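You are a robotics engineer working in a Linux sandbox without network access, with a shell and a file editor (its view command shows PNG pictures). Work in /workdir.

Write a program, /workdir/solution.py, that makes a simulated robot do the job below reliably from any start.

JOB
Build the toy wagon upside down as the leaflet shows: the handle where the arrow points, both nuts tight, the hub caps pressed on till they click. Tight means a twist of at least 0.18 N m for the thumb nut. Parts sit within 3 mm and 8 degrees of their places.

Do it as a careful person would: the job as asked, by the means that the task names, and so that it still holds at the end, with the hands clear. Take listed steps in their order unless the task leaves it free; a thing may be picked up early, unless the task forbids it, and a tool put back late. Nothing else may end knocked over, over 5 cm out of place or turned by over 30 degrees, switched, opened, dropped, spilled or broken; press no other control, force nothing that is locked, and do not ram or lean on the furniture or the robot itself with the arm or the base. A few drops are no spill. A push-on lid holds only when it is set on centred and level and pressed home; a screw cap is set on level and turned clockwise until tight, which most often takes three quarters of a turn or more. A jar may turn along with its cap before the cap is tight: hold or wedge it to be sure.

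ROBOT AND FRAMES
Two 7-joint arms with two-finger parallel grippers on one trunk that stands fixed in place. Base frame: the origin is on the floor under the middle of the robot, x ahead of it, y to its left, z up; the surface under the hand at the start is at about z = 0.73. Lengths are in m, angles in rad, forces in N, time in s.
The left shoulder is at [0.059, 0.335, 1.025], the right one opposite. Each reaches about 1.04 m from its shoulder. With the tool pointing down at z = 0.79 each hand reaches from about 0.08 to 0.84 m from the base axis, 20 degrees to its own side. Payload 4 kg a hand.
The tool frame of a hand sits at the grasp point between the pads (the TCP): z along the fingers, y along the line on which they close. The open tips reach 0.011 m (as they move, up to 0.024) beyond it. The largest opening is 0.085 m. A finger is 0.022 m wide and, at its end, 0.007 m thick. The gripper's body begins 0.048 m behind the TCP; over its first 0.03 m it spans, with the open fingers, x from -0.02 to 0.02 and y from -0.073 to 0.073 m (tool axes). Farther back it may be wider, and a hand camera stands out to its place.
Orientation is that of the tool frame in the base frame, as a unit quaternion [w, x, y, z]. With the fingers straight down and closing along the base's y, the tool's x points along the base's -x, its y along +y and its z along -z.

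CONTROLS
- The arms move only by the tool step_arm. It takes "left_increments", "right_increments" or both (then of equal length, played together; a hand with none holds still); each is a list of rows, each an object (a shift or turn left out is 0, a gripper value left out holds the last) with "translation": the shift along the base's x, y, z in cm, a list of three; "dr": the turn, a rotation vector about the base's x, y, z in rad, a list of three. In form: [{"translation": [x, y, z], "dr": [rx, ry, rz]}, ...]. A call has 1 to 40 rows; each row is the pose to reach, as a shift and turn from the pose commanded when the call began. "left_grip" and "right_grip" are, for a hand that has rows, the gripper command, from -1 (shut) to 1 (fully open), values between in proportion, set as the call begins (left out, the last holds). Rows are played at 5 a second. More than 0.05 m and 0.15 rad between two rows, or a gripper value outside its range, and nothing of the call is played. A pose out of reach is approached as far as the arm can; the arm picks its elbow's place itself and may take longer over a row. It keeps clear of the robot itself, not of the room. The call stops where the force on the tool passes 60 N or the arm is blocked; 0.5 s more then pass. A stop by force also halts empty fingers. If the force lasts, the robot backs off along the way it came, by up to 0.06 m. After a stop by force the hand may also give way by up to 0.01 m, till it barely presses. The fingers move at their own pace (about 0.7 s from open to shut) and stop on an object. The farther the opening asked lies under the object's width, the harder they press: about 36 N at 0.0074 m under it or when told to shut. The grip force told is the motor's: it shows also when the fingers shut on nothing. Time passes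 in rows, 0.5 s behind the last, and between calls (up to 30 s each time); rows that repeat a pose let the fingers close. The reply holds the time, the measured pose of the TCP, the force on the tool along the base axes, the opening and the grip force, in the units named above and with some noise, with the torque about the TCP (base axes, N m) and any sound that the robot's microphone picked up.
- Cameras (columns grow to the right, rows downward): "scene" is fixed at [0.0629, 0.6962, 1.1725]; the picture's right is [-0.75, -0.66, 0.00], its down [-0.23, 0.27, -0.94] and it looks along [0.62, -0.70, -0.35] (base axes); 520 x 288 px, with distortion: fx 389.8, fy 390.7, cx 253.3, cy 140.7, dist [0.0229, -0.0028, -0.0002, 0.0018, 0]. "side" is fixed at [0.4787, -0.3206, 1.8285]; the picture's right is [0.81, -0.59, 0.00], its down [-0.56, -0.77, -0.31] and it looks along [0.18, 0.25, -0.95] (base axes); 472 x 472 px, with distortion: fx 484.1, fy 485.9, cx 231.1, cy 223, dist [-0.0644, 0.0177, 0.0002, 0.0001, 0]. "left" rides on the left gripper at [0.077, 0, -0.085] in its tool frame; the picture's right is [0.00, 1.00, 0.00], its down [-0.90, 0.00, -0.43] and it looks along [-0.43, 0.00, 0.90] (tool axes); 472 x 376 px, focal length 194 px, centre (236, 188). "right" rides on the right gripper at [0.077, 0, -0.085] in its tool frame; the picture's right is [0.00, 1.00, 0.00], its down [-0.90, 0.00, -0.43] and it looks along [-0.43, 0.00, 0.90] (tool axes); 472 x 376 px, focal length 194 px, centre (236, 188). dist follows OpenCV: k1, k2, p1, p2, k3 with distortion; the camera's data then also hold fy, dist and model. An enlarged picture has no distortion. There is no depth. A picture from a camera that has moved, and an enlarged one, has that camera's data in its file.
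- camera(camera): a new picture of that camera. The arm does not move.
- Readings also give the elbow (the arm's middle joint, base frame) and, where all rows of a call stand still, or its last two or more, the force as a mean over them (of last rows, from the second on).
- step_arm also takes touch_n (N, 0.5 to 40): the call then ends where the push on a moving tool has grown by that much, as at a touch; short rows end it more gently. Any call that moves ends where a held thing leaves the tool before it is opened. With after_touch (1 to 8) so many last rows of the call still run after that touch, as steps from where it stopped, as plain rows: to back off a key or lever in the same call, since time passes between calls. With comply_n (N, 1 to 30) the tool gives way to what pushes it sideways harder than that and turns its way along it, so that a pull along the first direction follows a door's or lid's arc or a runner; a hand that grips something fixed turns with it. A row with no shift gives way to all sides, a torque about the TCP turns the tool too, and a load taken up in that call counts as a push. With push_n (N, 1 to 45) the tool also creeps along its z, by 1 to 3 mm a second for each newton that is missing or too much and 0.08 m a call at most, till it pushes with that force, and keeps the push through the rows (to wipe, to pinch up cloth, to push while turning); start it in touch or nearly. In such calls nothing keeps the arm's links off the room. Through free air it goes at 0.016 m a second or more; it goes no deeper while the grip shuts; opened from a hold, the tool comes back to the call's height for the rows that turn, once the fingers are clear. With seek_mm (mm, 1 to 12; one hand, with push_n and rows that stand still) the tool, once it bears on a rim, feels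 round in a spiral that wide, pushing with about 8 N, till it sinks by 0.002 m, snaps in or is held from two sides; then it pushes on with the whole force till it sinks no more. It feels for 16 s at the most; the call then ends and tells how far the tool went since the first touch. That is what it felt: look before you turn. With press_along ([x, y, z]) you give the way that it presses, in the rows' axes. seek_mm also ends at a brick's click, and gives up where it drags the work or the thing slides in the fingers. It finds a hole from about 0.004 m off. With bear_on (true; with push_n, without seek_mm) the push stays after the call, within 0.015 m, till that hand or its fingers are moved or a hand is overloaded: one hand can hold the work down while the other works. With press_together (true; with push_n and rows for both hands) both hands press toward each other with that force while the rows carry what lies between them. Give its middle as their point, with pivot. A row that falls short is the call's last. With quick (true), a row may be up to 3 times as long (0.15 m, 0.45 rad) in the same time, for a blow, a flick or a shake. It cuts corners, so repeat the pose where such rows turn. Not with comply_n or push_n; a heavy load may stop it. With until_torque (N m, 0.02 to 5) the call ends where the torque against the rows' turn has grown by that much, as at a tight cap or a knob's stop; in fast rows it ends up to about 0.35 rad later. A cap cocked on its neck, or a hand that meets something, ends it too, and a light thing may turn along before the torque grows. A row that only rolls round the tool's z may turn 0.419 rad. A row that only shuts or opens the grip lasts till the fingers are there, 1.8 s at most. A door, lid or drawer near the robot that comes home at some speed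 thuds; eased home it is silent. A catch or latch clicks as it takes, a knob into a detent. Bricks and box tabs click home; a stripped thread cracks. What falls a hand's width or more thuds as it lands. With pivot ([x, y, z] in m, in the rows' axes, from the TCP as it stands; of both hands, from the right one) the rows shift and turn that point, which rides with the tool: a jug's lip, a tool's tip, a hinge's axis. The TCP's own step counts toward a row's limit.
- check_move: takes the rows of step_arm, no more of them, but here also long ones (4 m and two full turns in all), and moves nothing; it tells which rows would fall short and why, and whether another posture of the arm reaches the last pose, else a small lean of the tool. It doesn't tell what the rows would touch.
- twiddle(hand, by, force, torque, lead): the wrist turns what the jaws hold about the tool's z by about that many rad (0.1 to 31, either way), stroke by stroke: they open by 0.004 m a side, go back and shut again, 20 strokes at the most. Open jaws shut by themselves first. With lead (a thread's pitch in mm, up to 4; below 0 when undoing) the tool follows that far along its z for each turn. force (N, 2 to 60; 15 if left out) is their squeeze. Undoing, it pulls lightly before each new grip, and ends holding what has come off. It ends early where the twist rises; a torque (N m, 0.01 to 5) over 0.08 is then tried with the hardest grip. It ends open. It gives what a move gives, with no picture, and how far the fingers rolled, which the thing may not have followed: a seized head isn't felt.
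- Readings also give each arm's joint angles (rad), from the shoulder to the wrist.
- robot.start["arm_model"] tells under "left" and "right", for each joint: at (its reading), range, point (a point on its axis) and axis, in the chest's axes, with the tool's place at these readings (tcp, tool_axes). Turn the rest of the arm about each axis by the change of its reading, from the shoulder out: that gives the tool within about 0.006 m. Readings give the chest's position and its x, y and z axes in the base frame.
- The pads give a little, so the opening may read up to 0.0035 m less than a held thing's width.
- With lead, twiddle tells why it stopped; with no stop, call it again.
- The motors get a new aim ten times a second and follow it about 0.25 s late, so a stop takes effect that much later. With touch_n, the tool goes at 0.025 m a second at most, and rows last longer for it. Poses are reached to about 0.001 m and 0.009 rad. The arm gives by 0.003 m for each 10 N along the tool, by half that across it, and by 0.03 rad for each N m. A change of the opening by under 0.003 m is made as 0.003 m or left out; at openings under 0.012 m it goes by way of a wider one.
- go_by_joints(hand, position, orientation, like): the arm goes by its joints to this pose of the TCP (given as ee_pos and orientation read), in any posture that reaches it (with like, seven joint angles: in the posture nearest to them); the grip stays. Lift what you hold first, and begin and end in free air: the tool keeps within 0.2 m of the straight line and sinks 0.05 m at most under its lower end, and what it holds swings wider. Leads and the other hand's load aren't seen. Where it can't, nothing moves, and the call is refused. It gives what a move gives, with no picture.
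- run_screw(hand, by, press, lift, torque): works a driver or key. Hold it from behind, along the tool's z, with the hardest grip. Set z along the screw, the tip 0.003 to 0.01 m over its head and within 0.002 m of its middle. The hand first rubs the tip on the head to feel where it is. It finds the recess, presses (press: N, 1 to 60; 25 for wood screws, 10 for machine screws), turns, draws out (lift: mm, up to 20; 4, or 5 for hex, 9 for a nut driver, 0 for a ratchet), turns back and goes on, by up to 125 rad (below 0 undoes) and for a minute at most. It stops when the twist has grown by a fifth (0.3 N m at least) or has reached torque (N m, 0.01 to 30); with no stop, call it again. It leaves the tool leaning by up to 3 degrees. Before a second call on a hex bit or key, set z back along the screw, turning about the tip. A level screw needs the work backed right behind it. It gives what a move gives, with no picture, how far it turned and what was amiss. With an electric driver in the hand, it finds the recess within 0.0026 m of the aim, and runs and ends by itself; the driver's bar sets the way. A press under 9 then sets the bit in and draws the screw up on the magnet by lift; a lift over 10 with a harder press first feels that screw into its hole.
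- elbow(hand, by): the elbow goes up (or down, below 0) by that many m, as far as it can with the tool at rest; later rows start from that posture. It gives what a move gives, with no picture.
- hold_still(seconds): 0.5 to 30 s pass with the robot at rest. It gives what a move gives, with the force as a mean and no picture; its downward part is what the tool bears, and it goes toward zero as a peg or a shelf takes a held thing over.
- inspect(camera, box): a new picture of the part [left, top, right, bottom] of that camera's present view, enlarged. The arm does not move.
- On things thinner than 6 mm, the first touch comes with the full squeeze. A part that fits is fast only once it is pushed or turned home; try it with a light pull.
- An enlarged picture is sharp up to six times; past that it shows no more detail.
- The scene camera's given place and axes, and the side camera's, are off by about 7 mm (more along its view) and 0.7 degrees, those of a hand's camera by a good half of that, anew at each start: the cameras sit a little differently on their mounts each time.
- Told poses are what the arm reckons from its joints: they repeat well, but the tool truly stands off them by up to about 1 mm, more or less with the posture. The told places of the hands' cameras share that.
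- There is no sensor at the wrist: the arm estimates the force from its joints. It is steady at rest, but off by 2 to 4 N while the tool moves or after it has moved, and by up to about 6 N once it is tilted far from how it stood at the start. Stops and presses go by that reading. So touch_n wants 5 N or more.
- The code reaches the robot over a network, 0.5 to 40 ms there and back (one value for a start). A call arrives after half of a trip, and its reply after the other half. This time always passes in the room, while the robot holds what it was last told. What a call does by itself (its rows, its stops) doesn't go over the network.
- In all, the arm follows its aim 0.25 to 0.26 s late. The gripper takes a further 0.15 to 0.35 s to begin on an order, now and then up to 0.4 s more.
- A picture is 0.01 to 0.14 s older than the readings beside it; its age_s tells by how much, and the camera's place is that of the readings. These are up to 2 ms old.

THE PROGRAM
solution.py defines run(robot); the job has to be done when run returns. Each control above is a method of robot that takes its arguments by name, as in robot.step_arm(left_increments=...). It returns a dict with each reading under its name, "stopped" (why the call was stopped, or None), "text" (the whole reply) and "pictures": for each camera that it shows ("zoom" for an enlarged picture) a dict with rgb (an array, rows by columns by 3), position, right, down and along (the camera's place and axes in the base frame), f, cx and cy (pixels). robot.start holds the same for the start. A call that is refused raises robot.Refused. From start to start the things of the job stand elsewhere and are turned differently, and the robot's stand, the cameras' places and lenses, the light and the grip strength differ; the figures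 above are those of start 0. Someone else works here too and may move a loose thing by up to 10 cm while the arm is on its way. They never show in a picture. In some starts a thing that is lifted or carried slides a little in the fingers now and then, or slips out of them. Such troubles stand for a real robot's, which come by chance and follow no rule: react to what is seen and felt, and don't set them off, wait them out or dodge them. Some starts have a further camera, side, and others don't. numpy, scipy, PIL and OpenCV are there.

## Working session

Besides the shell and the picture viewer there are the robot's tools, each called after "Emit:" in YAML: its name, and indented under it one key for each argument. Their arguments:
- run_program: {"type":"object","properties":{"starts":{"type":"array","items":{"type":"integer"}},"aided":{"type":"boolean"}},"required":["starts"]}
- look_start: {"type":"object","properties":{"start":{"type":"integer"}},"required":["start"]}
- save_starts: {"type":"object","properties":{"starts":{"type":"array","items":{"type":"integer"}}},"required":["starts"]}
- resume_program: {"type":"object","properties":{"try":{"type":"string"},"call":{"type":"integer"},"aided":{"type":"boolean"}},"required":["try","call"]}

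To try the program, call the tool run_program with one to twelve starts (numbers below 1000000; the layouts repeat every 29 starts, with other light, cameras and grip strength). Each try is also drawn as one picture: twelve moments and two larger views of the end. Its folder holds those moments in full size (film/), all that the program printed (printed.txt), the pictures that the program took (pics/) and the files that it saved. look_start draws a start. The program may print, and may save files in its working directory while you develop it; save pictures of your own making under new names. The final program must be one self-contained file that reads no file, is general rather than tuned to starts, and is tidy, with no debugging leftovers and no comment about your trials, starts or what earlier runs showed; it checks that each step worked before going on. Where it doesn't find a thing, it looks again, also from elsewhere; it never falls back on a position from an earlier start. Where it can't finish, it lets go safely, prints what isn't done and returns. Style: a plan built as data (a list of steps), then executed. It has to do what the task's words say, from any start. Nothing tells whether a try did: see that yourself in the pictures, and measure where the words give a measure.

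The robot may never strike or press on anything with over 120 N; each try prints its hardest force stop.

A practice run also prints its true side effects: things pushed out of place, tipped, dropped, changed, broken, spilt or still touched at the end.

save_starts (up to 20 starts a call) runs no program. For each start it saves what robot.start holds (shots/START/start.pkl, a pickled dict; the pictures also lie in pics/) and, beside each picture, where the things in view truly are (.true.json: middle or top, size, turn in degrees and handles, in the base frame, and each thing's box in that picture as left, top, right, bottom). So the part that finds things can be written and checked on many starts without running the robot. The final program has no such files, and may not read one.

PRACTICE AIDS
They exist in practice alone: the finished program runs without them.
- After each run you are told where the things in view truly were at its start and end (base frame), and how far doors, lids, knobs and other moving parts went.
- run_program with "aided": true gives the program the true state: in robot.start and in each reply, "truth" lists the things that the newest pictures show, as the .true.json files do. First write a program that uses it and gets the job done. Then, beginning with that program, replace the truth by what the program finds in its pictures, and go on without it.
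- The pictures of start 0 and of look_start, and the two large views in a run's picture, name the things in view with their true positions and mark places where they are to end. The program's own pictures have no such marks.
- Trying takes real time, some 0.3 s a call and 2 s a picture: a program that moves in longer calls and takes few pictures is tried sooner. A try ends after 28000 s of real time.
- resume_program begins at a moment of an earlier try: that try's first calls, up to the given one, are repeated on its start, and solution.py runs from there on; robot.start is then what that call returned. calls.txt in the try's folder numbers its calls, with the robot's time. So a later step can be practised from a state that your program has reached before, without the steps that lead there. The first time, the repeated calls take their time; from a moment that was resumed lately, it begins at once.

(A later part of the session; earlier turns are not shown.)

View /tmp/a.png

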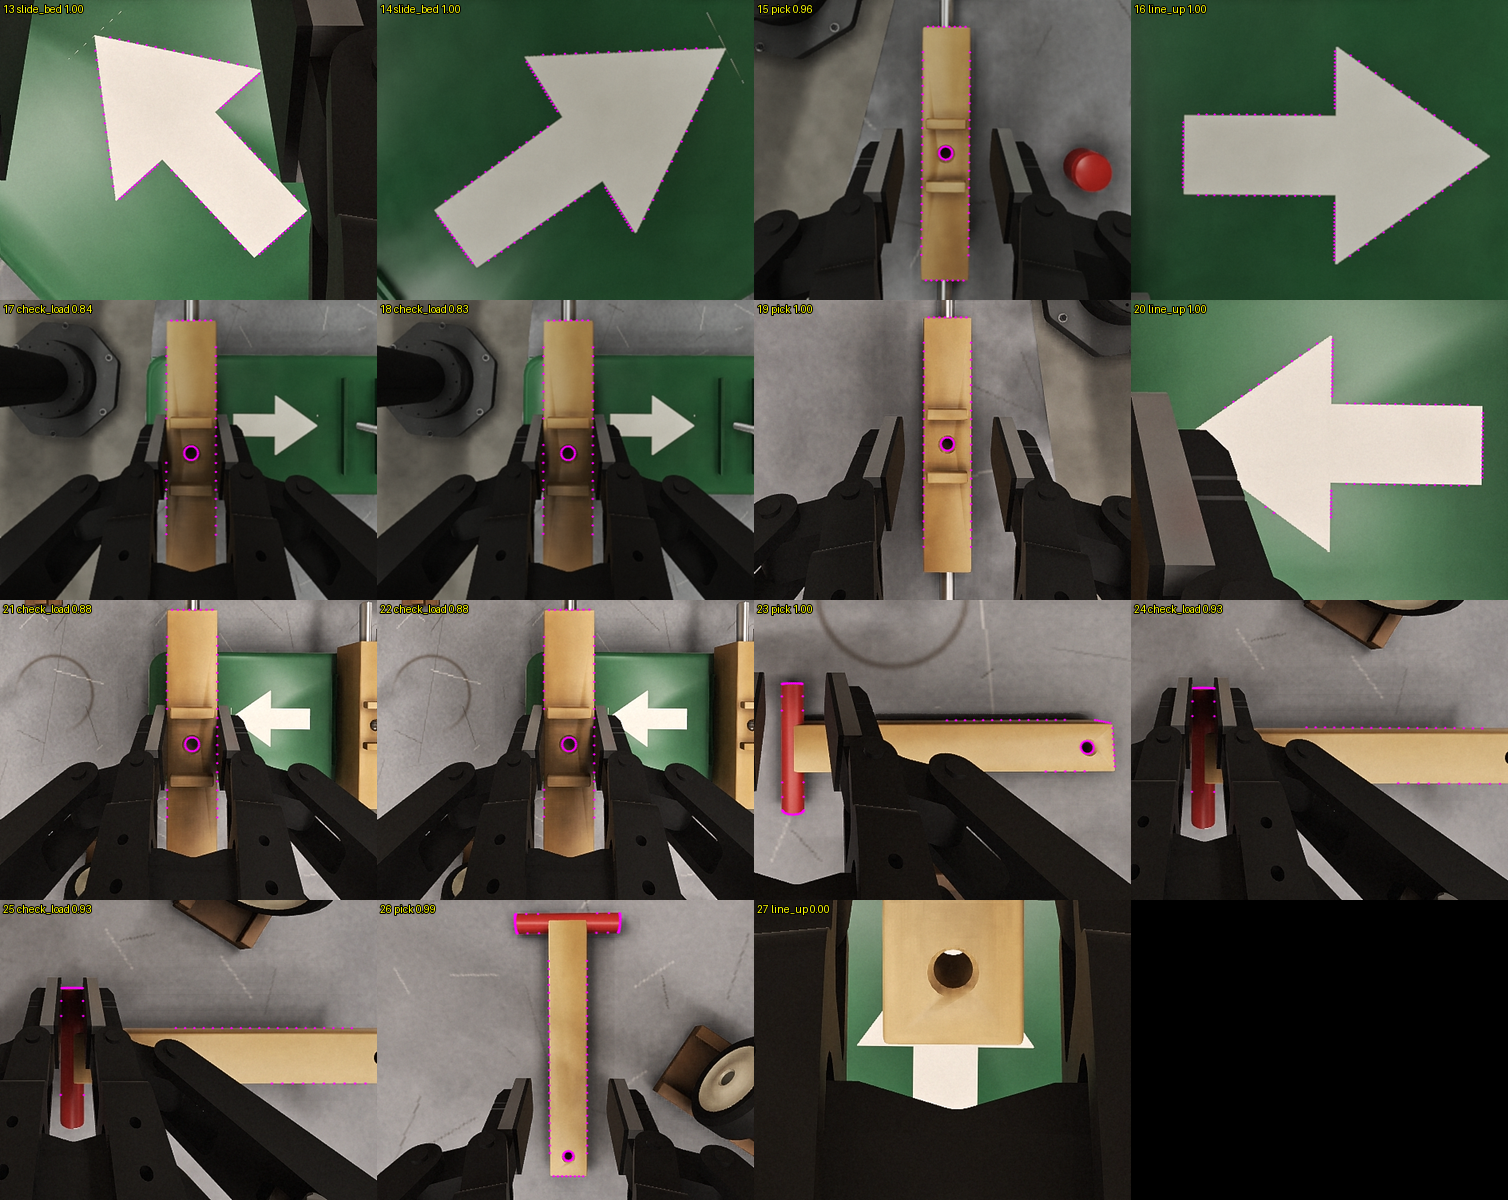

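```bash
cd /workdir && ls -la . dev runs && wc -l dev/*.py && cat dev/10_math.py dev/20_vision.py
```

```text
.:
total 120
drwxr-xr-x  7 agent agent  4096 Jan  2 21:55 .
drwxr-xr-x 22 root  root   4096 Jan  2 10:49 ..
-rw-r--r--  1 agent agent   815 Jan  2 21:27 build.py
drwxr-xr-x  2 agent agent  4096 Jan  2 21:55 dev
-rw-r--r--  1 agent agent  1520 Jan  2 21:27 fv.py
-rw-r--r--  1 agent agent   785 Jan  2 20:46 lay.py
-rw-r--r--  1 agent agent  1030 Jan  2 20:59 lg.py
-rw-r--r--  1 agent agent  2322 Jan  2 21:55 mock.py
-rw-r--r--  1 agent agent   655 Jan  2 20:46 mont.py
drwxr-xr-x  2 agent agent  4096 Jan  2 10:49 pics
drwxr-xr-x 13 agent agent  4096 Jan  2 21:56 runs
drwxr-xr-x 22 agent agent  4096 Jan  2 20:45 shots
-rwxr-xr-x  1 agent agent   251 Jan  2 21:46 show.sh
-rw-r--r--  1 agent agent 62334 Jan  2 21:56 solution.py
drwxr-xr-x  3 agent agent  4096 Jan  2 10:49 start0

dev:
total 112
drwxr-xr-x 2 agent agent  4096 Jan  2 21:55 .
drwxr-xr-x 7 agent agent  4096 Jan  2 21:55 ..
-rw-r--r-- 1 agent agent  2463 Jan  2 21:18 10_math.py
-rw-r--r-- 1 agent agent 11396 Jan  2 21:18 20_vision.py
-rw-r--r-- 1 agent agent  6419 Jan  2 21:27 30_parts.py
-rw-r--r-- 1 agent agent  8496 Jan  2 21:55 40_arm.py
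-rw-r--r-- 1 agent agent  5601 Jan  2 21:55 50_cell.py
-rw-r--r-- 1 agent agent  6766 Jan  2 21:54 70_planner.py
-rw-r--r-- 1 agent agent 11077 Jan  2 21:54 80_skills.py
-rw-r--r-- 1 agent agent  1634 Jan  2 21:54 90_run.py
-rw-r--r-- 1 agent agent  2248 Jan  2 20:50 base0.py
-rw-r--r-- 1 agent agent  3618 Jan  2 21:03 base1.py
-rw-r--r-- 1 agent agent  1528 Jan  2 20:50 e1.py
-rw-r--r-- 1 agent agent  2209 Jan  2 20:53 e2.py
-rw-r--r-- 1 agent agent  1670 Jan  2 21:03 e3.py
-rw-r--r-- 1 agent agent  8446 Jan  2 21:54 harness.py
-rw-r--r-- 1 agent agent  1086 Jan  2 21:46 x1.py

runs:
total 52
drwxr-xr-x 13 agent agent 4096 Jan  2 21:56 .
drwxr-xr-x  7 agent agent 4096 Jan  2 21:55 ..
drwxr-xr-x  4 agent agent 4096 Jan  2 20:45 002_start0
drwxr-xr-x  4 agent agent 4096 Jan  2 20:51 003_start0
drwxr-xr-x  4 agent agent 4096 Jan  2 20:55 004_start6
drwxr-xr-x  4 agent agent 4096 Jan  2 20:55 004_start9
drwxr-xr-x  4 agent agent 4096 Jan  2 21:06 005_start11
drwxr-xr-x  4 agent agent 4096 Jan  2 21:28 006_start0
drwxr-xr-x  4 agent agent 4096 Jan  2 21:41 007_start0
drwxr-xr-x  4 agent agent 4096 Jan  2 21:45 008_start0
drwxr-xr-x  4 agent agent 4096 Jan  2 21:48 009_start0
drwxr-xr-x  4 agent agent 4096 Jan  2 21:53 010_start16
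drwxr-xr-x  4 agent agent 4096 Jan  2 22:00 011_start16
   99 dev/10_math.py
  235 dev/20_vision.py
  146 dev/30_parts.py
  170 dev/40_arm.py
  126 dev/50_cell.py
  127 dev/70_planner.py
  253 dev/80_skills.py
   50 dev/90_run.py
   39 dev/base0.py
   61 dev/base1.py
   28 dev/e1.py
   40 dev/e2.py
   26 dev/e3.py
  119 dev/harness.py
   18 dev/x1.py
 1537 total
"""Builds the toy wagon upside down, in the leaflet's order, with both arms.

Everything is found with the two hand cameras: colour patches say roughly where a
part is, and its edges, fitted to the enlarged picture, say exactly where.
"""
from collections import namedtuple
from itertools import product

import cv2
import numpy as np
from scipy.ndimage import gaussian_filter1d, map_coordinates
from scipy.optimize import least_squares
from scipy.spatial.transform import Rotation

MM = 0.001
X, Y, Z = np.eye(3)


# ---------------------------------------------------------------- frames

def vec(*values):
    return np.array(values, float)


def norm(v):
    return float(np.linalg.norm(v))


def unit(v):
    return v / np.maximum(np.linalg.norm(v, axis=-1, keepdims=True), 1e-12)


def wrap(angle):
    return (angle + np.pi) % (2 * np.pi) - np.pi


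def turn(rotvec):
    return Rotation.from_rotvec(rotvec).as_matrix()


def rotvec(matrix):
    return Rotation.from_matrix(matrix).as_rotvec()


def bearing(v):
    return float(np.arctan2(v[1], v[0]))


def level(angle):
    return vec(np.cos(angle), np.sin(angle), 0)


def angle_between(a, b):
    return float(np.arccos(np.clip(unit(a) @ unit(b), -1, 1)))


def swing(a, b):
    """The smallest rotation, as a vector, that takes direction a to direction b."""
    return unit(np.cross(a, b)) * angle_between(a, b)


class Pose:
    """A place p and axes R (columns)."""

    def __init__(self, p=(0, 0, 0), R=np.eye(3)):
        self.p, self.R = np.array(p, float), np.array(R, float)

    def __mul__(self, other):
        return Pose(self.at(other.p), self.R @ other.R)

    def inverse(self):
        return Pose(-self.p @ self.R, self.R.T)

    def at(self, points):
        return np.asarray(points) @ self.R.T + self.p

    def local(self, points):
        return (np.asarray(points) - self.p) @ self.R

    def shifted(self, shift):
        return Pose(self.p + shift, self.R)

    def nudged(self, twist):
        """Shifted and turned along its own axes."""
        return self * Pose(twist[:3], turn(twist[3:6]))

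    def turned(self, rotation, about):
        R = turn(rotation)
        return Pose(about + R @ (self.p - about), R @ self.R)

    x = property(lambda self: self.R[:, 0])
    y = property(lambda self: self.R[:, 1])
    z = property(lambda self: self.R[:, 2])
    yaw = property(lambda self: bearing(self.R[:, 0]))


def upright(p, yaw=0.0):
    return Pose(p, turn(yaw * Z))


# ---------------------------------------------------------------- pictures and edge fitting

CHANNELS = {
    'light': vec(0.4, 0.35, 0.25),
    'green': vec(-0.6, 1.0, -0.4),
    'red': vec(1.0, -1.0, 0.0),
    'warm': vec(0.8, 0.2, -1.0),
}
GLARE = 0.5  # pixels by which bright areas may spread into dark ones


class View:
    """A picture, with the pose of its camera corrected by the camera's mount error."""

    def __init__(self, picture, mount=np.zeros(6), gain=np.ones(3)):
        self.rgb = picture['rgb'].astype(np.float32) * gain.astype(np.float32)
        self.f = picture['f']
        self.centre = vec(picture['cx'], picture['cy']) - 0.5
        self.size = vec(*self.rgb.shape[1::-1])
        axes = np.stack([picture['right'], picture['down'], picture['along']], axis=1)
        self.told = Pose(picture['position'], Rotation.from_matrix(axes).as_matrix())
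        self.camera = self.told.nudged(mount)
        self.screens = []
        self.channels = {}

    def project(self, points, camera=None):
        q = (camera or self.camera).local(points)
        return q[..., :2] / np.maximum(q[..., 2:], 1e-3) * self.f + self.centre

    def on_level(self, pixels, height):
        q = (np.asarray(pixels, float) - self.centre) / self.f
        rays = np.concatenate([q, np.ones_like(q[..., :1])], axis=-1) @ self.camera.R.T
        return self.camera.p + rays * (height - self.camera.p[2]) / np.minimum(rays[..., 2:], -1e-3)

    def scale(self, point):
        """Pixels per metre at a point."""
        return self.f / max(self.camera.local(point)[2], 0.02)

    def shows(self, points):
        """Which points lie in the picture and are not behind one of its screens (boxes)."""
        pixels = self.project(points)
        seen = np.all((pixels > 3) & (pixels < self.size - 4), axis=-1)
        seen &= self.camera.local(points)[..., 2] > 0.02
        for box in self.screens:
            seen &= ~box.hides(self.camera.p, points)
        return seen

    def sample(self, channel, pixels):
        if channel not in self.channels:
            plane = self.rgb @ CHANNELS[channel].astype(np.float32)
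            self.channels[channel] = cv2.GaussianBlur(plane, (0, 0), 0.8)
        return map_coordinates(self.channels[channel], [pixels[..., 1], pixels[..., 0]], order=1, mode='nearest')


class Box:
    """A solid block, given by a pose and its lower and upper bounds along that pose's axes."""

    def __init__(self, low, high, pose=Pose()):
        self.low, self.high, self.pose = np.minimum(low, high), np.maximum(low, high), pose

    def moved(self, pose):
        return Box(self.low, self.high, pose * self.pose)

    def grown(self, margin):
        return Box(self.low - margin, self.high + margin, self.pose)

    def corners(self):
        return self.pose.at(list(product(*zip(self.low, self.high))))

    def distance(self, points):
        """Distance of points from the block, below zero inside it."""
        q = self.pose.local(points)
        d = np.maximum(self.low - q, q - self.high)
        return np.linalg.norm(np.maximum(d, 0), axis=-1) + np.minimum(d.max(axis=-1), 0)

    def surface(self, spacing):
        ticks = [np.linspace(a, b, int((b - a) / spacing) + 2) for a, b in zip(self.low, self.high)]
        grid = np.stack(np.meshgrid(*ticks), axis=-1).reshape(-1, 3)
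        return self.pose.at(grid[np.any((grid == self.low) | (grid == self.high), axis=1)])

    def hides(self, eye, points):
        start = self.pose.local(eye)
        way = self.pose.local(points) - start
        way = np.where(np.abs(way) < 1e-9, 1e-9, way)
        a, b = (self.low - start) / way, (self.high - start) / way
        return np.maximum(np.minimum(a, b).max(axis=-1), 0) < np.minimum(np.maximum(a, b).min(axis=-1), 1)


# Points on an edge, its direction and its outward direction there, which of them face the
# camera, and the colour channel that falls (sign 1), rises (-1) or does either (0) outward.
Edge = namedtuple('Edge', 'points along out facing channel sign')
Match = namedtuple('Match', 'points pixels normals found glare')
Fit = namedtuple('Fit', 'pose support count')


def line(a, b, out, channel, sign=1, facing=True, count=14):
    a, b = np.asarray(a, float), np.asarray(b, float)
    points = a + np.outer(np.linspace(0.1, 0.9, count), b - a)
    same = np.ones((count, 1))
    return Edge(points, same * unit(b - a), same * out, np.full(count, facing), channel, sign)


def circle(radius, height, channel, sign=1, facing=lambda points, out: True, count=48):
    """A circle round the z axis."""
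    angles = np.arange(count) * 2 * np.pi / count
    out = np.stack([np.cos(angles), np.sin(angles), 0 * angles], axis=1)
    points = out * radius + height * Z
    return Edge(points, np.cross(Z, out), out, np.full(count, True) & facing(points, out), channel, sign)


def block_outline(low, high, eye, channel, spacing=5 * MM):
    """The edges of a block that make its outline as seen from eye."""
    edges = []
    for k in range(3):
        i, j = (k + 1) % 3, (k + 2) % 3
        for si, sj in product((-1, 1), repeat=2):
            a = np.array(low, float)
            a[i], a[j] = (high if si > 0 else low)[i], (high if sj > 0 else low)[j]
            b = a.copy()
            b[k] = high[k]
            front_i, front_j = si * (eye[i] - a[i]) > 0, sj * (eye[j] - a[j]) > 0
            out = si * np.eye(3)[i] + sj * np.eye(3)[j]
            count = int(np.clip((high[k] - low[k]) / spacing, 8, 26))
            edges.append(line(a, b, out, channel, facing=front_i != front_j, count=count))
    return edges


def drum_outline(radius, low, high, eye, channel, sign=1):
    """The outline of a cylinder along z as seen from eye."""
    edges = []
    for height, side in ((low, -1), (high, 1)):
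        def outermost(points, out):
            front = np.sum(unit(eye - points) * out, axis=1)
            return front < -0.03 if side * (eye[2] - height) > 0 else front > 0.03
        rim = circle(radius, height, channel, sign, outermost)
        edges.append(rim._replace(out=rim.out + side * Z))
    apart = norm(eye[:2])
    for side in (-1, 1):
        out = level(bearing(eye) + side * np.arccos(min(radius / max(apart, 1e-9), 1)))
        edges.append(line(out * radius + low * Z, out * radius + high * Z, out, channel, sign,
                          apart > 3 * radius, count=8))
    return edges


def placed(edges, pose):
    return [e._replace(points=pose.at(e.points), along=e.along @ pose.R.T, out=e.out @ pose.R.T) for e in edges]


def edge_pixels(view, pose, edge):
    """An edge's points in the picture, with their outward normals and whether they show."""
    points = pose.at(edge.points)
    pixels = view.project(points)
    along = view.project(pose.at(edge.points + 1e-4 * edge.along)) - pixels
    out = view.project(pose.at(edge.points + 1e-4 * edge.out)) - pixels
    normals = unit(along[:, ::-1] * (1, -1))
    normals *= np.sign(np.sum(normals * out, axis=1, keepdims=True))
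    seen = edge.facing & (np.linalg.norm(along, axis=1) > 0.2e-4 * view.scale(pose.p))
    return pixels, normals, seen & view.shows(points) if seen.any() else seen


def match_edges(view, shape, pose, reach):
    """Searches across each edge of a shape, up to reach pixels, for the step in the picture."""
    steps = np.arange(-reach - 2, reach + 2.01, 0.5)
    parts = []
    for edge in shape(pose.local(view.camera.p)):
        pixels, normals, seen = edge_pixels(view, pose, edge)
        pixels, normals = pixels[seen], normals[seen]
        values = view.sample(edge.channel, pixels[:, None] + steps[:, None] * normals[:, None])
        fall = -2 * gaussian_filter1d(values, 1.5, axis=1, order=1, mode='nearest')
        fall = fall * edge.sign if edge.sign else np.abs(fall)
        before, here, after = fall[:, 2:-4], fall[:, 3:-3], fall[:, 4:-2]
        peaks = np.where((here >= before) & (here > after), here, 0)
        best = np.argmax(peaks * np.exp(-0.7 * (steps[3:-3] / reach) ** 2), axis=1)
        a, b, c = (v[np.arange(len(best)), best] for v in (before, here, after))
        offset = steps[3:-3][best] + 0.25 * np.clip((a - c) / np.minimum(a - 2 * b + c, -1e-9), -1, 1)
        found = peaks[np.arange(len(best)), best] > 2.5
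        glare = np.full(len(best), edge.sign if edge.channel == 'light' else 0)
        parts.append((edge.points[seen], pixels + offset[:, None] * normals, normals, found, glare))
    return Match(*(np.concatenate(column) for column in zip(*parts)))


def misfit(view, match, pose, glare, camera=None):
    """How many pixels each matched point lies off its edge, if bright areas spread by glare pixels."""
    apart = view.project(pose.at(match.points), camera) - match.pixels
    return np.sum(apart * match.normals, axis=1) + glare * match.glare


def slide_to_edges(view, shape, pose, reach, spins=(0.0,)):
    """Slides a shape across the picture, also spun about its z, to where its edges agree best."""
    span = reach * view.scale(pose.p)
    ticks = np.linspace(-span, span, 2 * int(min(span / 1.5, 14)) + 3)
    shifts = np.stack(np.meshgrid(ticks, ticks), axis=-1).reshape(-1, 1, 2)
    gap = max(1.5, ticks[1] - ticks[0])
    best = (-np.inf, pose)
    for spin in spins:
        trial, score = pose.nudged(vec(0, 0, 0, 0, 0, spin)), np.zeros(len(shifts))
        for edge in shape(trial.local(view.camera.p)):
            pixels, normals, seen = edge_pixels(view, trial, edge)
            at, across = pixels[seen][::2] + shifts, gap * normals[seen][::2]
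            fall = view.sample(edge.channel, at - across) - view.sample(edge.channel, at + across)
            score += np.tanh((fall * edge.sign if edge.sign else np.abs(fall)) / 30).sum(axis=1)
        k = np.argmax(score)
        if score[k] > best[0]:
            best = (score[k], trial.shifted(view.camera.R[:, :2] @ shifts[k, 0] / view.scale(pose.p)))
    return best[1]


def fit_shape(views, shape, prior, spread, reach=4 * MM, spins=(0.0,)):
    """The pose near prior in which a shape's edges lie on the pictures' edges.

    spread holds how far prior may be off along and about its own axes; support in
    the result is the share of the visible edge points that agree with the pictures.
    """
    spread = np.append(spread, GLARE)
    first = slide_to_edges(views[0], shape, prior, reach, spins) if reach else prior
    twist = np.concatenate([prior.local(first.p), rotvec(prior.R.T @ first.R), [0]])
    for pixels in (9, 5, 3, 2):
        matches = [match_edges(view, shape, prior.nudged(twist), pixels) for view in views]
        found = np.concatenate([match.found for match in matches])
        if found.sum() < 8:
            return Fit(prior, 0.0, len(found))

        def errors(twist):
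            pose = prior.nudged(twist)
            return np.concatenate([misfit(view, match, pose, twist[6]) for view, match in zip(views, matches)])

        for _ in range(4):
            error = errors(twist)
            slope = np.stack([(errors(twist + 1e-6 * e) - error) / 1e-6 for e in np.eye(7)], axis=1)
            weight = 0.5 * found / (1 + (error / (0.25 * pixels)) ** 2)
            twist = twist - np.linalg.solve(slope.T @ (weight[:, None] * slope) + np.diag(spread ** -2),
                                            slope.T @ (weight * error) + twist / spread ** 2)
    return Fit(prior.nudged(twist), float(np.mean(found & (np.abs(errors(twist)) < 1.3))), len(found))
```

```bash
cd /workdir && cat dev/30_parts.py dev/40_arm.py
```

```text
# ---------------------------------------------------------------- the kit

TABLE, TABLE_EDGE = 0.73, 0.48
DECK = 40 * MM                                   # top of the upturned bed over the table
BOLT_X = {'rear': -70 * MM, 'front': 70 * MM}    # along the arrow from the bed's middle
BOLT_TOP = {'rear': 84 * MM, 'front': 96 * MM}
BEAM_HEIGHT, BEAM_END = 30 * MM, 64 * MM
AXLE_HEIGHT, AXLE_END = 18 * MM, 98 * MM
HANDLE_HEIGHT, CROSSBAR_X = 11 * MM, 150 * MM
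WASHER_HEIGHT = 4 * MM
SIDES = {'left': 1, 'right': -1}
ARROW = MM * np.array([(35.57, 0, 40.5), (-0.33, 25.63, 40.5), (-0.33, 9.3, 40.5), (-35.02, 9.3, 40.5),
                       (-35.02, -9.3, 40.5), (-0.33, -9.3, 40.5), (-0.33, -25.63, 40.5)])


def mm_box(low, high):
    return Box(vec(*low) * MM, vec(*high) * MM)


def drum_cloud(radius, low, high):
    """Points on the surface of a cylinder along z."""
    ring = circle(1.0, 0.0, None, count=int(radius / MM * 1.5) + 8).points
    walls = [ring * radius + h * Z for h in np.linspace(low, high, int((high - low) / (4 * MM)) + 2)]
    faces = [ring * r + h * Z for r in np.arange(0, radius, 6 * MM) for h in (low, high)]
    return np.concatenate(walls + faces)


def bed_edges(eye):
    return [line(a, b, np.cross(b - a, Z), 'light', count=16) for a, b in zip(ARROW, np.roll(ARROW, -1, axis=0))]


def beam_edges(eye):
    hole = circle(3.3 * MM, 28.4 * MM, 'light', -1, lambda points, out: unit(eye)[2] > 0.8, count=24)
    return block_outline(vec(-63.7, -11.8, 0.2) * MM, vec(63.7, 11.8, 29.7) * MM, eye, 'warm') + [hole]


def handle_edges(eye):
    shaft = block_outline(vec(-13.4, -12, 0) * MM, vec(140, 12, 10.7) * MM, eye, 'warm')
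    frame = Pose(vec(CROSSBAR_X, 0, 5.6 * MM), turn(np.pi / 2 * X))
    bar = drum_outline(5.6 * MM, -32.7 * MM, 32.7 * MM, frame.local(eye), 'red')
    bar = [edge._replace(facing=edge.facing & (np.abs(edge.points[:, 2]) > 15 * MM)) for edge in bar]
    hole = circle(3.23 * MM, 10.7 * MM, 'light', -1, count=24)
    return [edge for edge in shaft if edge.points[:, 0].min() < 0.13] + placed(bar, frame) + [hole]


def washer_edges(eye):
    return drum_outline(11.3 * MM, 0.4 * MM, 3.6 * MM, eye, 'light', 0)


def nut_edges(eye):
    top = 14.8 * MM if eye[2] > 0 else 0.0
    return drum_outline(13.7 * MM, 0, 14.8 * MM, eye, 'warm') + [circle(3.17 * MM, top, 'light', -1)]


def hub_edges(eye):
    face = 7.87 * MM * np.sign(eye[2])
    return [circle(21.12 * MM, face, 'light', 1, lambda points, out: abs(unit(eye)[2]) > 0.2, count=72)]


def wheel_edges(eye):
    return drum_outline(28.8 * MM, -7 * MM, 7 * MM, eye, 'light', -1) + hub_edges(eye)


def cap_edges(eye):
    return drum_outline(10.94 * MM, 0, 14.1 * MM, eye, 'red')


class Kind:
    """A sort of thing: its edges, its bulk, and for round parts their radius and extent along z."""

    def __init__(self, name, edges=None, boxes=(), drum=None):
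        self.name, self.edges, self.drum = name, edges, drum and vec(*drum) * MM
        if drum:
            radius, low, high = self.drum
            self.boxes = [Box(vec(-radius, -radius, low), vec(radius, radius, high))]
            self.cloud = drum_cloud(*self.drum)
        else:
            self.boxes = list(boxes)
            self.cloud = np.concatenate([box.surface(5 * MM) for box in boxes])
        self.middle = (self.boxes[0].low + self.boxes[0].high) / 2
        self.radius = np.linalg.norm(self.cloud - self.middle, axis=1).max()


BED = Kind('bed', bed_edges, [mm_box((-110, -60, 0), (110, 60, 40)),
                              mm_box((-73, -3, 40), (-67, 3, 84)), mm_box((67, -3, 40), (73, 3, 96))])
BEAM = Kind('beam', beam_edges, [mm_box((-64, -12, 0), (64, 12, 30)), mm_box((-98, -4, 14), (98, 4, 22)),
                                 mm_box((14, -10, 30), (19, 10, 35)), mm_box((-19, -10, 30), (-14, 10, 35))])
HANDLE = Kind('handle', handle_edges, [mm_box((-13, -12, 0), (150, 12, 11)), mm_box((144, -33, 0), (156, 33, 12))])
WASHER = Kind('washer', washer_edges, drum=(11.3, 0, 4))
NUT = Kind('nut', nut_edges, drum=(13.8, 0, 15))
WHEEL = Kind('wheel', wheel_edges, drum=(29, -9, 9))
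CAP = Kind('cap', cap_edges, drum=(11, 0, 18))
RACK = Kind('rack', None, [mm_box((-55, -25, 0), (55, 25, 10))])
STAND = Kind('stand', None, [mm_box((-44, -20, 0), (44, 20, 4))])
LEAFLET = Kind('leaflet', None, [Box(vec(0, -0.2, 0), vec(0.004, 0.2, 0.28), Pose(R=turn(0.5 * Y)))])


class Thing:
    def __init__(self, kind, pose):
        self.kind, self.pose = kind, pose

    middle = property(lambda self: self.pose.at(self.kind.middle))
    cloud = property(lambda self: self.pose.at(self.kind.cloud))
    boxes = property(lambda self: [box.moved(self.pose) for box in self.kind.boxes])


class Step(namedtuple('Step', 'kind end side', defaults=(None,))):
    """One part to be fitted: at the rear or the front of the bed and, on an axle, left or right."""

    def __str__(self):
        return ' '.join(word for word in (self.end, self.side, self.kind.name) if word)

    @property
    def slot(self):
        """Where the part ends, in the bed's frame; its z points out along the bolt or axle."""
        x = BOLT_X[self.end]
        if self.side:
            out = SIDES[self.side] * Y
            apart = BEAM_END + (9.3 if self.kind is WHEEL else 18.5) * MM
            return Pose(vec(x, 0, DECK + AXLE_HEIGHT) + apart * out, np.stack([Z, np.cross(out, Z), out], axis=1))
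        deck = DECK + BEAM_HEIGHT + HANDLE_HEIGHT * (self.end == 'front')
        height = {BEAM: DECK, HANDLE: DECK + BEAM_HEIGHT, WASHER: deck, NUT: deck + WASHER_HEIGHT}[self.kind]
        return upright(vec(x, 0, height), np.pi / 2 * (self.kind is BEAM))

    @property
    def travel(self):
        """How far the part goes from first meeting its bolt or axle to its place."""
        if self.side:
            return AXLE_END - abs(self.slot.p[1]) - self.kind.drum[1]
        return BOLT_TOP[self.end] - self.slot.p[2]

    @property
    def drop(self):
        """How far short of its place the part is let go; a washer leaves no room for fingers there."""
        return 6 * MM * (self.kind is WASHER)


ENDS = ('rear', 'front')
PLAN = ([Step(BEAM, end) for end in ENDS]
        + [Step(HANDLE, 'front')]
        + [Step(WASHER, end) for end in ENDS]
        + [Step(NUT, end) for end in ENDS]
        + [Step(WHEEL, end, side) for end in ENDS for side in SIDES]
        + [Step(CAP, end, side) for end in ENDS for side in SIDES])


# ---------------------------------------------------------------- the arms

UPPER_ARM, FOREARM, WRIST = 0.421, 0.314, 0.309   # the last from the wrist to the grasp point
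REACH = 0.724                   # farthest from shoulder to wrist
OPEN, PAD = 85 * MM, 11 * MM    # widest opening; half a finger's width
FINGERS_DOWN = np.diag([1.0, -1.0, -1.0])
HAND_CAMERA = Pose(vec(0.077, 0, -0.085), np.array([[0, -0.9026, -0.4305], [1, 0, 0], [0, -0.4305, 0.9026]]))


class Trouble(Exception):
    """A step did not go as it should; it may be tried again after a new look."""


def tool_axes(heading, lean=0.0, bank=0.0):
    """Tool axes with the camera toward heading; lean raises the camera, bank tips the fingers sideways."""
    return turn(heading * Z) @ turn(bank * X) @ turn(-lean * Y) @ FINGERS_DOWN


def tip_depth(opening):
    """How far the finger tips reach beyond the grasp point."""
    return np.sqrt(0.0571 ** 2 - (opening / 2 - 0.0048) ** 2) - 0.0325


def finger_boxes(opening, margin=0.0):
    """The fingers' bulk, with a margin on all sides but the inner."""
    tip, y = tip_depth(opening), opening / 2
    parts = [(PAD, y, y + 0.0075, tip - 0.01, tip), (PAD, y, y + 0.011, tip - 0.038, tip - 0.01),
             (0.0135, y + 0.003, y + 0.026, tip - 0.06, tip - 0.037), (0.02, y, y + 0.036, -0.05, tip - 0.058)]
    return [Box(vec(-x - margin, s * y0, z0), vec(x + margin, s * (y1 + margin), z1 + margin))
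            for x, y0, y1, z0, z1 in parts for s in (1, -1)]


PALM = mm_box((-20, -73, -100), (20, 73, -48))
HAND_BOXES = [PALM, mm_box((-58, -45, -300), (45, 45, -85)), mm_box((40, -14, -125), (105, 14, -83)),
              mm_box((0, -50, -195), (90, 50, -150))]


def clearance(tool, opening, cloud):
    """The least gap between the hand and a cloud of points or, but for the finger tips, the table."""
    boxes = finger_boxes(opening) + HAND_BOXES
    lowest = [tool.at(box.corners())[:, 2].min() - TABLE for box in (boxes[:2] + boxes[4:])]
    if min(lowest[:2]) < 0:
        return -1.0
    near = tool.local(cloud)
    near = near[np.all((near > (-0.09, -0.11, -0.33)) & (near < (0.135, 0.11, 0.055)), axis=1)]
    gaps = [box.distance(near).min() for box in boxes] if len(near) else []
    return min(gaps + [min(lowest[2:]) - 5 * MM, 0.03])


class Arm:
    """One arm with its gripper and its camera."""

    def __init__(self, cell, name):
        self.cell, self.name, self.side = cell, name, SIDES[name]
        self.shoulder = vec(0.059, 0.335 * self.side, 1.025)
        self.park = Pose(vec(0.55, 0.3 * self.side, 1.04), tool_axes(0, 0.47))
        picture = cell.robot.start['pictures'][name]
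        self.lens = View(picture)
        self.lens.camera = HAND_CAMERA
        self.mount, self.gain, self.calibrated = np.zeros(6), np.ones(3), False
        self.home = None  # joint angles when parked
        self.load = None  # the part in the fingers, posed in the tool's frame

    def reading(self, name):
        return self.cell.readings[f'{self.name}_{name}']

    @property
    def pose(self):
        w, x, y, z = self.reading('orientation')
        return Pose(self.reading('ee_pos'), Rotation.from_quat([x, y, z, w]).as_matrix())

    @property
    def opening(self):
        return self.reading('grip_width')

    def attitude(self, pose):
        """Heading, lean and bank of the tool; the heading is counted within the wrist's range."""
        middle = bearing(pose.p - WRIST * pose.z - self.shoulder)
        heading = middle + wrap(bearing(pose.y) + np.pi / 2 - middle)
        bank = -np.arcsin(np.clip(pose.y[2], -1, 1))
        x = pose.x @ tool_axes(heading, 0, bank)
        return vec(heading, np.arctan2(-x[2], x[0]), bank)

    def wrist_joints(self, pose):
        """Roll, bend and twist of the wrist at a pose, with the elbow up and a little out."""
        to_wrist = pose.p - WRIST * pose.z - self.shoulder
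        span, along = norm(to_wrist), unit(to_wrist)
        hinge = turn(-0.25 * self.side * along) @ unit(np.cross(Z, along))
        dip = np.arccos(np.clip((span ** 2 + FOREARM ** 2 - UPPER_ARM ** 2) / (2 * span * FOREARM), -1, 1))
        forearm = turn(dip * hinge) @ along
        bend = unit(np.cross(forearm, pose.z))
        return (np.arctan2(np.cross(hinge, bend) @ forearm, hinge @ bend), angle_between(forearm, pose.z),
                np.arctan2(bend @ pose.x, -bend @ pose.y))

    def ease(self, pose):
        """How easily the arm takes a pose: 1 at best, below 0 if it can't."""
        wrist = pose.p - WRIST * pose.z
        span = norm(wrist - self.shoulder)
        if not 0.3 < span < REACH:
            return -1.0
        roll, bend, twist = self.wrist_joints(pose)
        return min(1.0, (REACH - span) / 0.03, (self.side * wrist[1] + 0.08) / 0.08,
                   (1.25 - angle_between(pose.z, -Z)) / 0.2, (2.2 - abs(roll)) / 0.4,
                   (bend - 0.2) / 0.2, (1.95 - bend) / 0.2, (2.6 - abs(twist)) / 0.4)

    def path(self, start, end, spacing):
        """Poses from start to end, at most spacing apart, that keep the wrist within its range."""
        first, last = self.attitude(start), self.attitude(end)
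        count = int(max(norm(end.p - start.p) / spacing, norm(last - first) / 0.11)) + 1
        return [Pose(start.p + t * (end.p - start.p), tool_axes(*(first + t * (last - first))))
                for t in np.arange(1, count + 1) / count]

    def play(self, poses, grip=None, **options):
        start = self.pose
        options[f'{self.name}_increments'] = [
            {'translation': list(100 * (pose.p - start.p)), 'dr': list(rotvec(pose.R @ start.R.T))} for pose in poses]
        if grip is not None:
            options[f'{self.name}_grip'] = float(np.clip(2 * grip / OPEN - 1, -1, 1))
        return self.cell.call('step_arm', **options)

    def move(self, target, speed=0.2):
        """Goes straight to a pose, and raises Trouble if it doesn't get there."""
        for _ in range(4):
            poses = self.path(self.pose, target, speed / 5)
            stopped = self.play(poses[:39] + poses[:39][-1:])['stopped']
            if stopped:
                raise Trouble(f'the {self.name} arm was {stopped}')
            if norm(self.pose.p - target.p) < 5 * MM and norm(rotvec(self.pose.R @ target.R.T)) < 0.05:
                return
            if len(poses) < 40:
                self.cell.call('elbow', hand=self.name, by=0.15)
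        raise Trouble(f'the {self.name} arm did not get to its pose')

    def creep(self, *targets, touch=8.0, step=4 * MM):
        """Goes slowly, and so more exactly, through some poses; tells whether a touch stopped it."""
        poses = [pose for start, end in zip((self.pose,) + targets, targets) for pose in self.path(start, end, step)]
        return bool(self.play(poses + poses[-1:], touch_n=touch)['stopped'])

    def straighten(self):
        """Puts the parked arm back in the posture it first had there; its elbow wanders as it works."""
        joints = vec(*self.reading('joint angles'))
        if self.home is None:
            self.home = joints
        elif np.abs(joints - self.home).max() > 0.25:
            self.cell.call('go_by_joints', hand=self.name, position=self.reading('ee_pos'),
                           orientation=self.reading('orientation'), like=list(self.home))

    def grip(self, opening):
        self.play([self.pose] * 6, grip=opening)

    def look(self, points=None, box=None, margin=8 * MM):
        """An enlarged picture of some points, or of a box in the camera's view."""
        if box is None:
            near = self.pose.local(points)
            pixels = self.lens.project(near)
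            pad = margin * self.lens.scale(near.mean(axis=0)) + 4
            low, high = pixels.min(axis=0) - pad, pixels.max(axis=0) + pad
            span = np.clip(np.max((high - low) / self.lens.size), 1 / 6, 1) * self.lens.size
            low = np.clip((low + high - span) / 2, 0, self.lens.size - span)
            box = [*low, *(low + span)]
        reply = self.cell.robot.inspect(camera=self.name, box=[int(round(b)) for b in box])
        return View(reply['pictures']['zoom'], self.mount, self.gain)

    def aimed_at(self, point, heading, lean, distance, up=0.6, side=0.0):
        """The tool pose whose camera sees a point at a distance, up and side radians off the tool's z."""
        R = tool_axes(heading, lean)
        ray = R @ unit(vec(-np.sin(up), np.tan(side), np.cos(up)))
        return Pose(point - distance * ray - R @ HAND_CAMERA.p, R)
```

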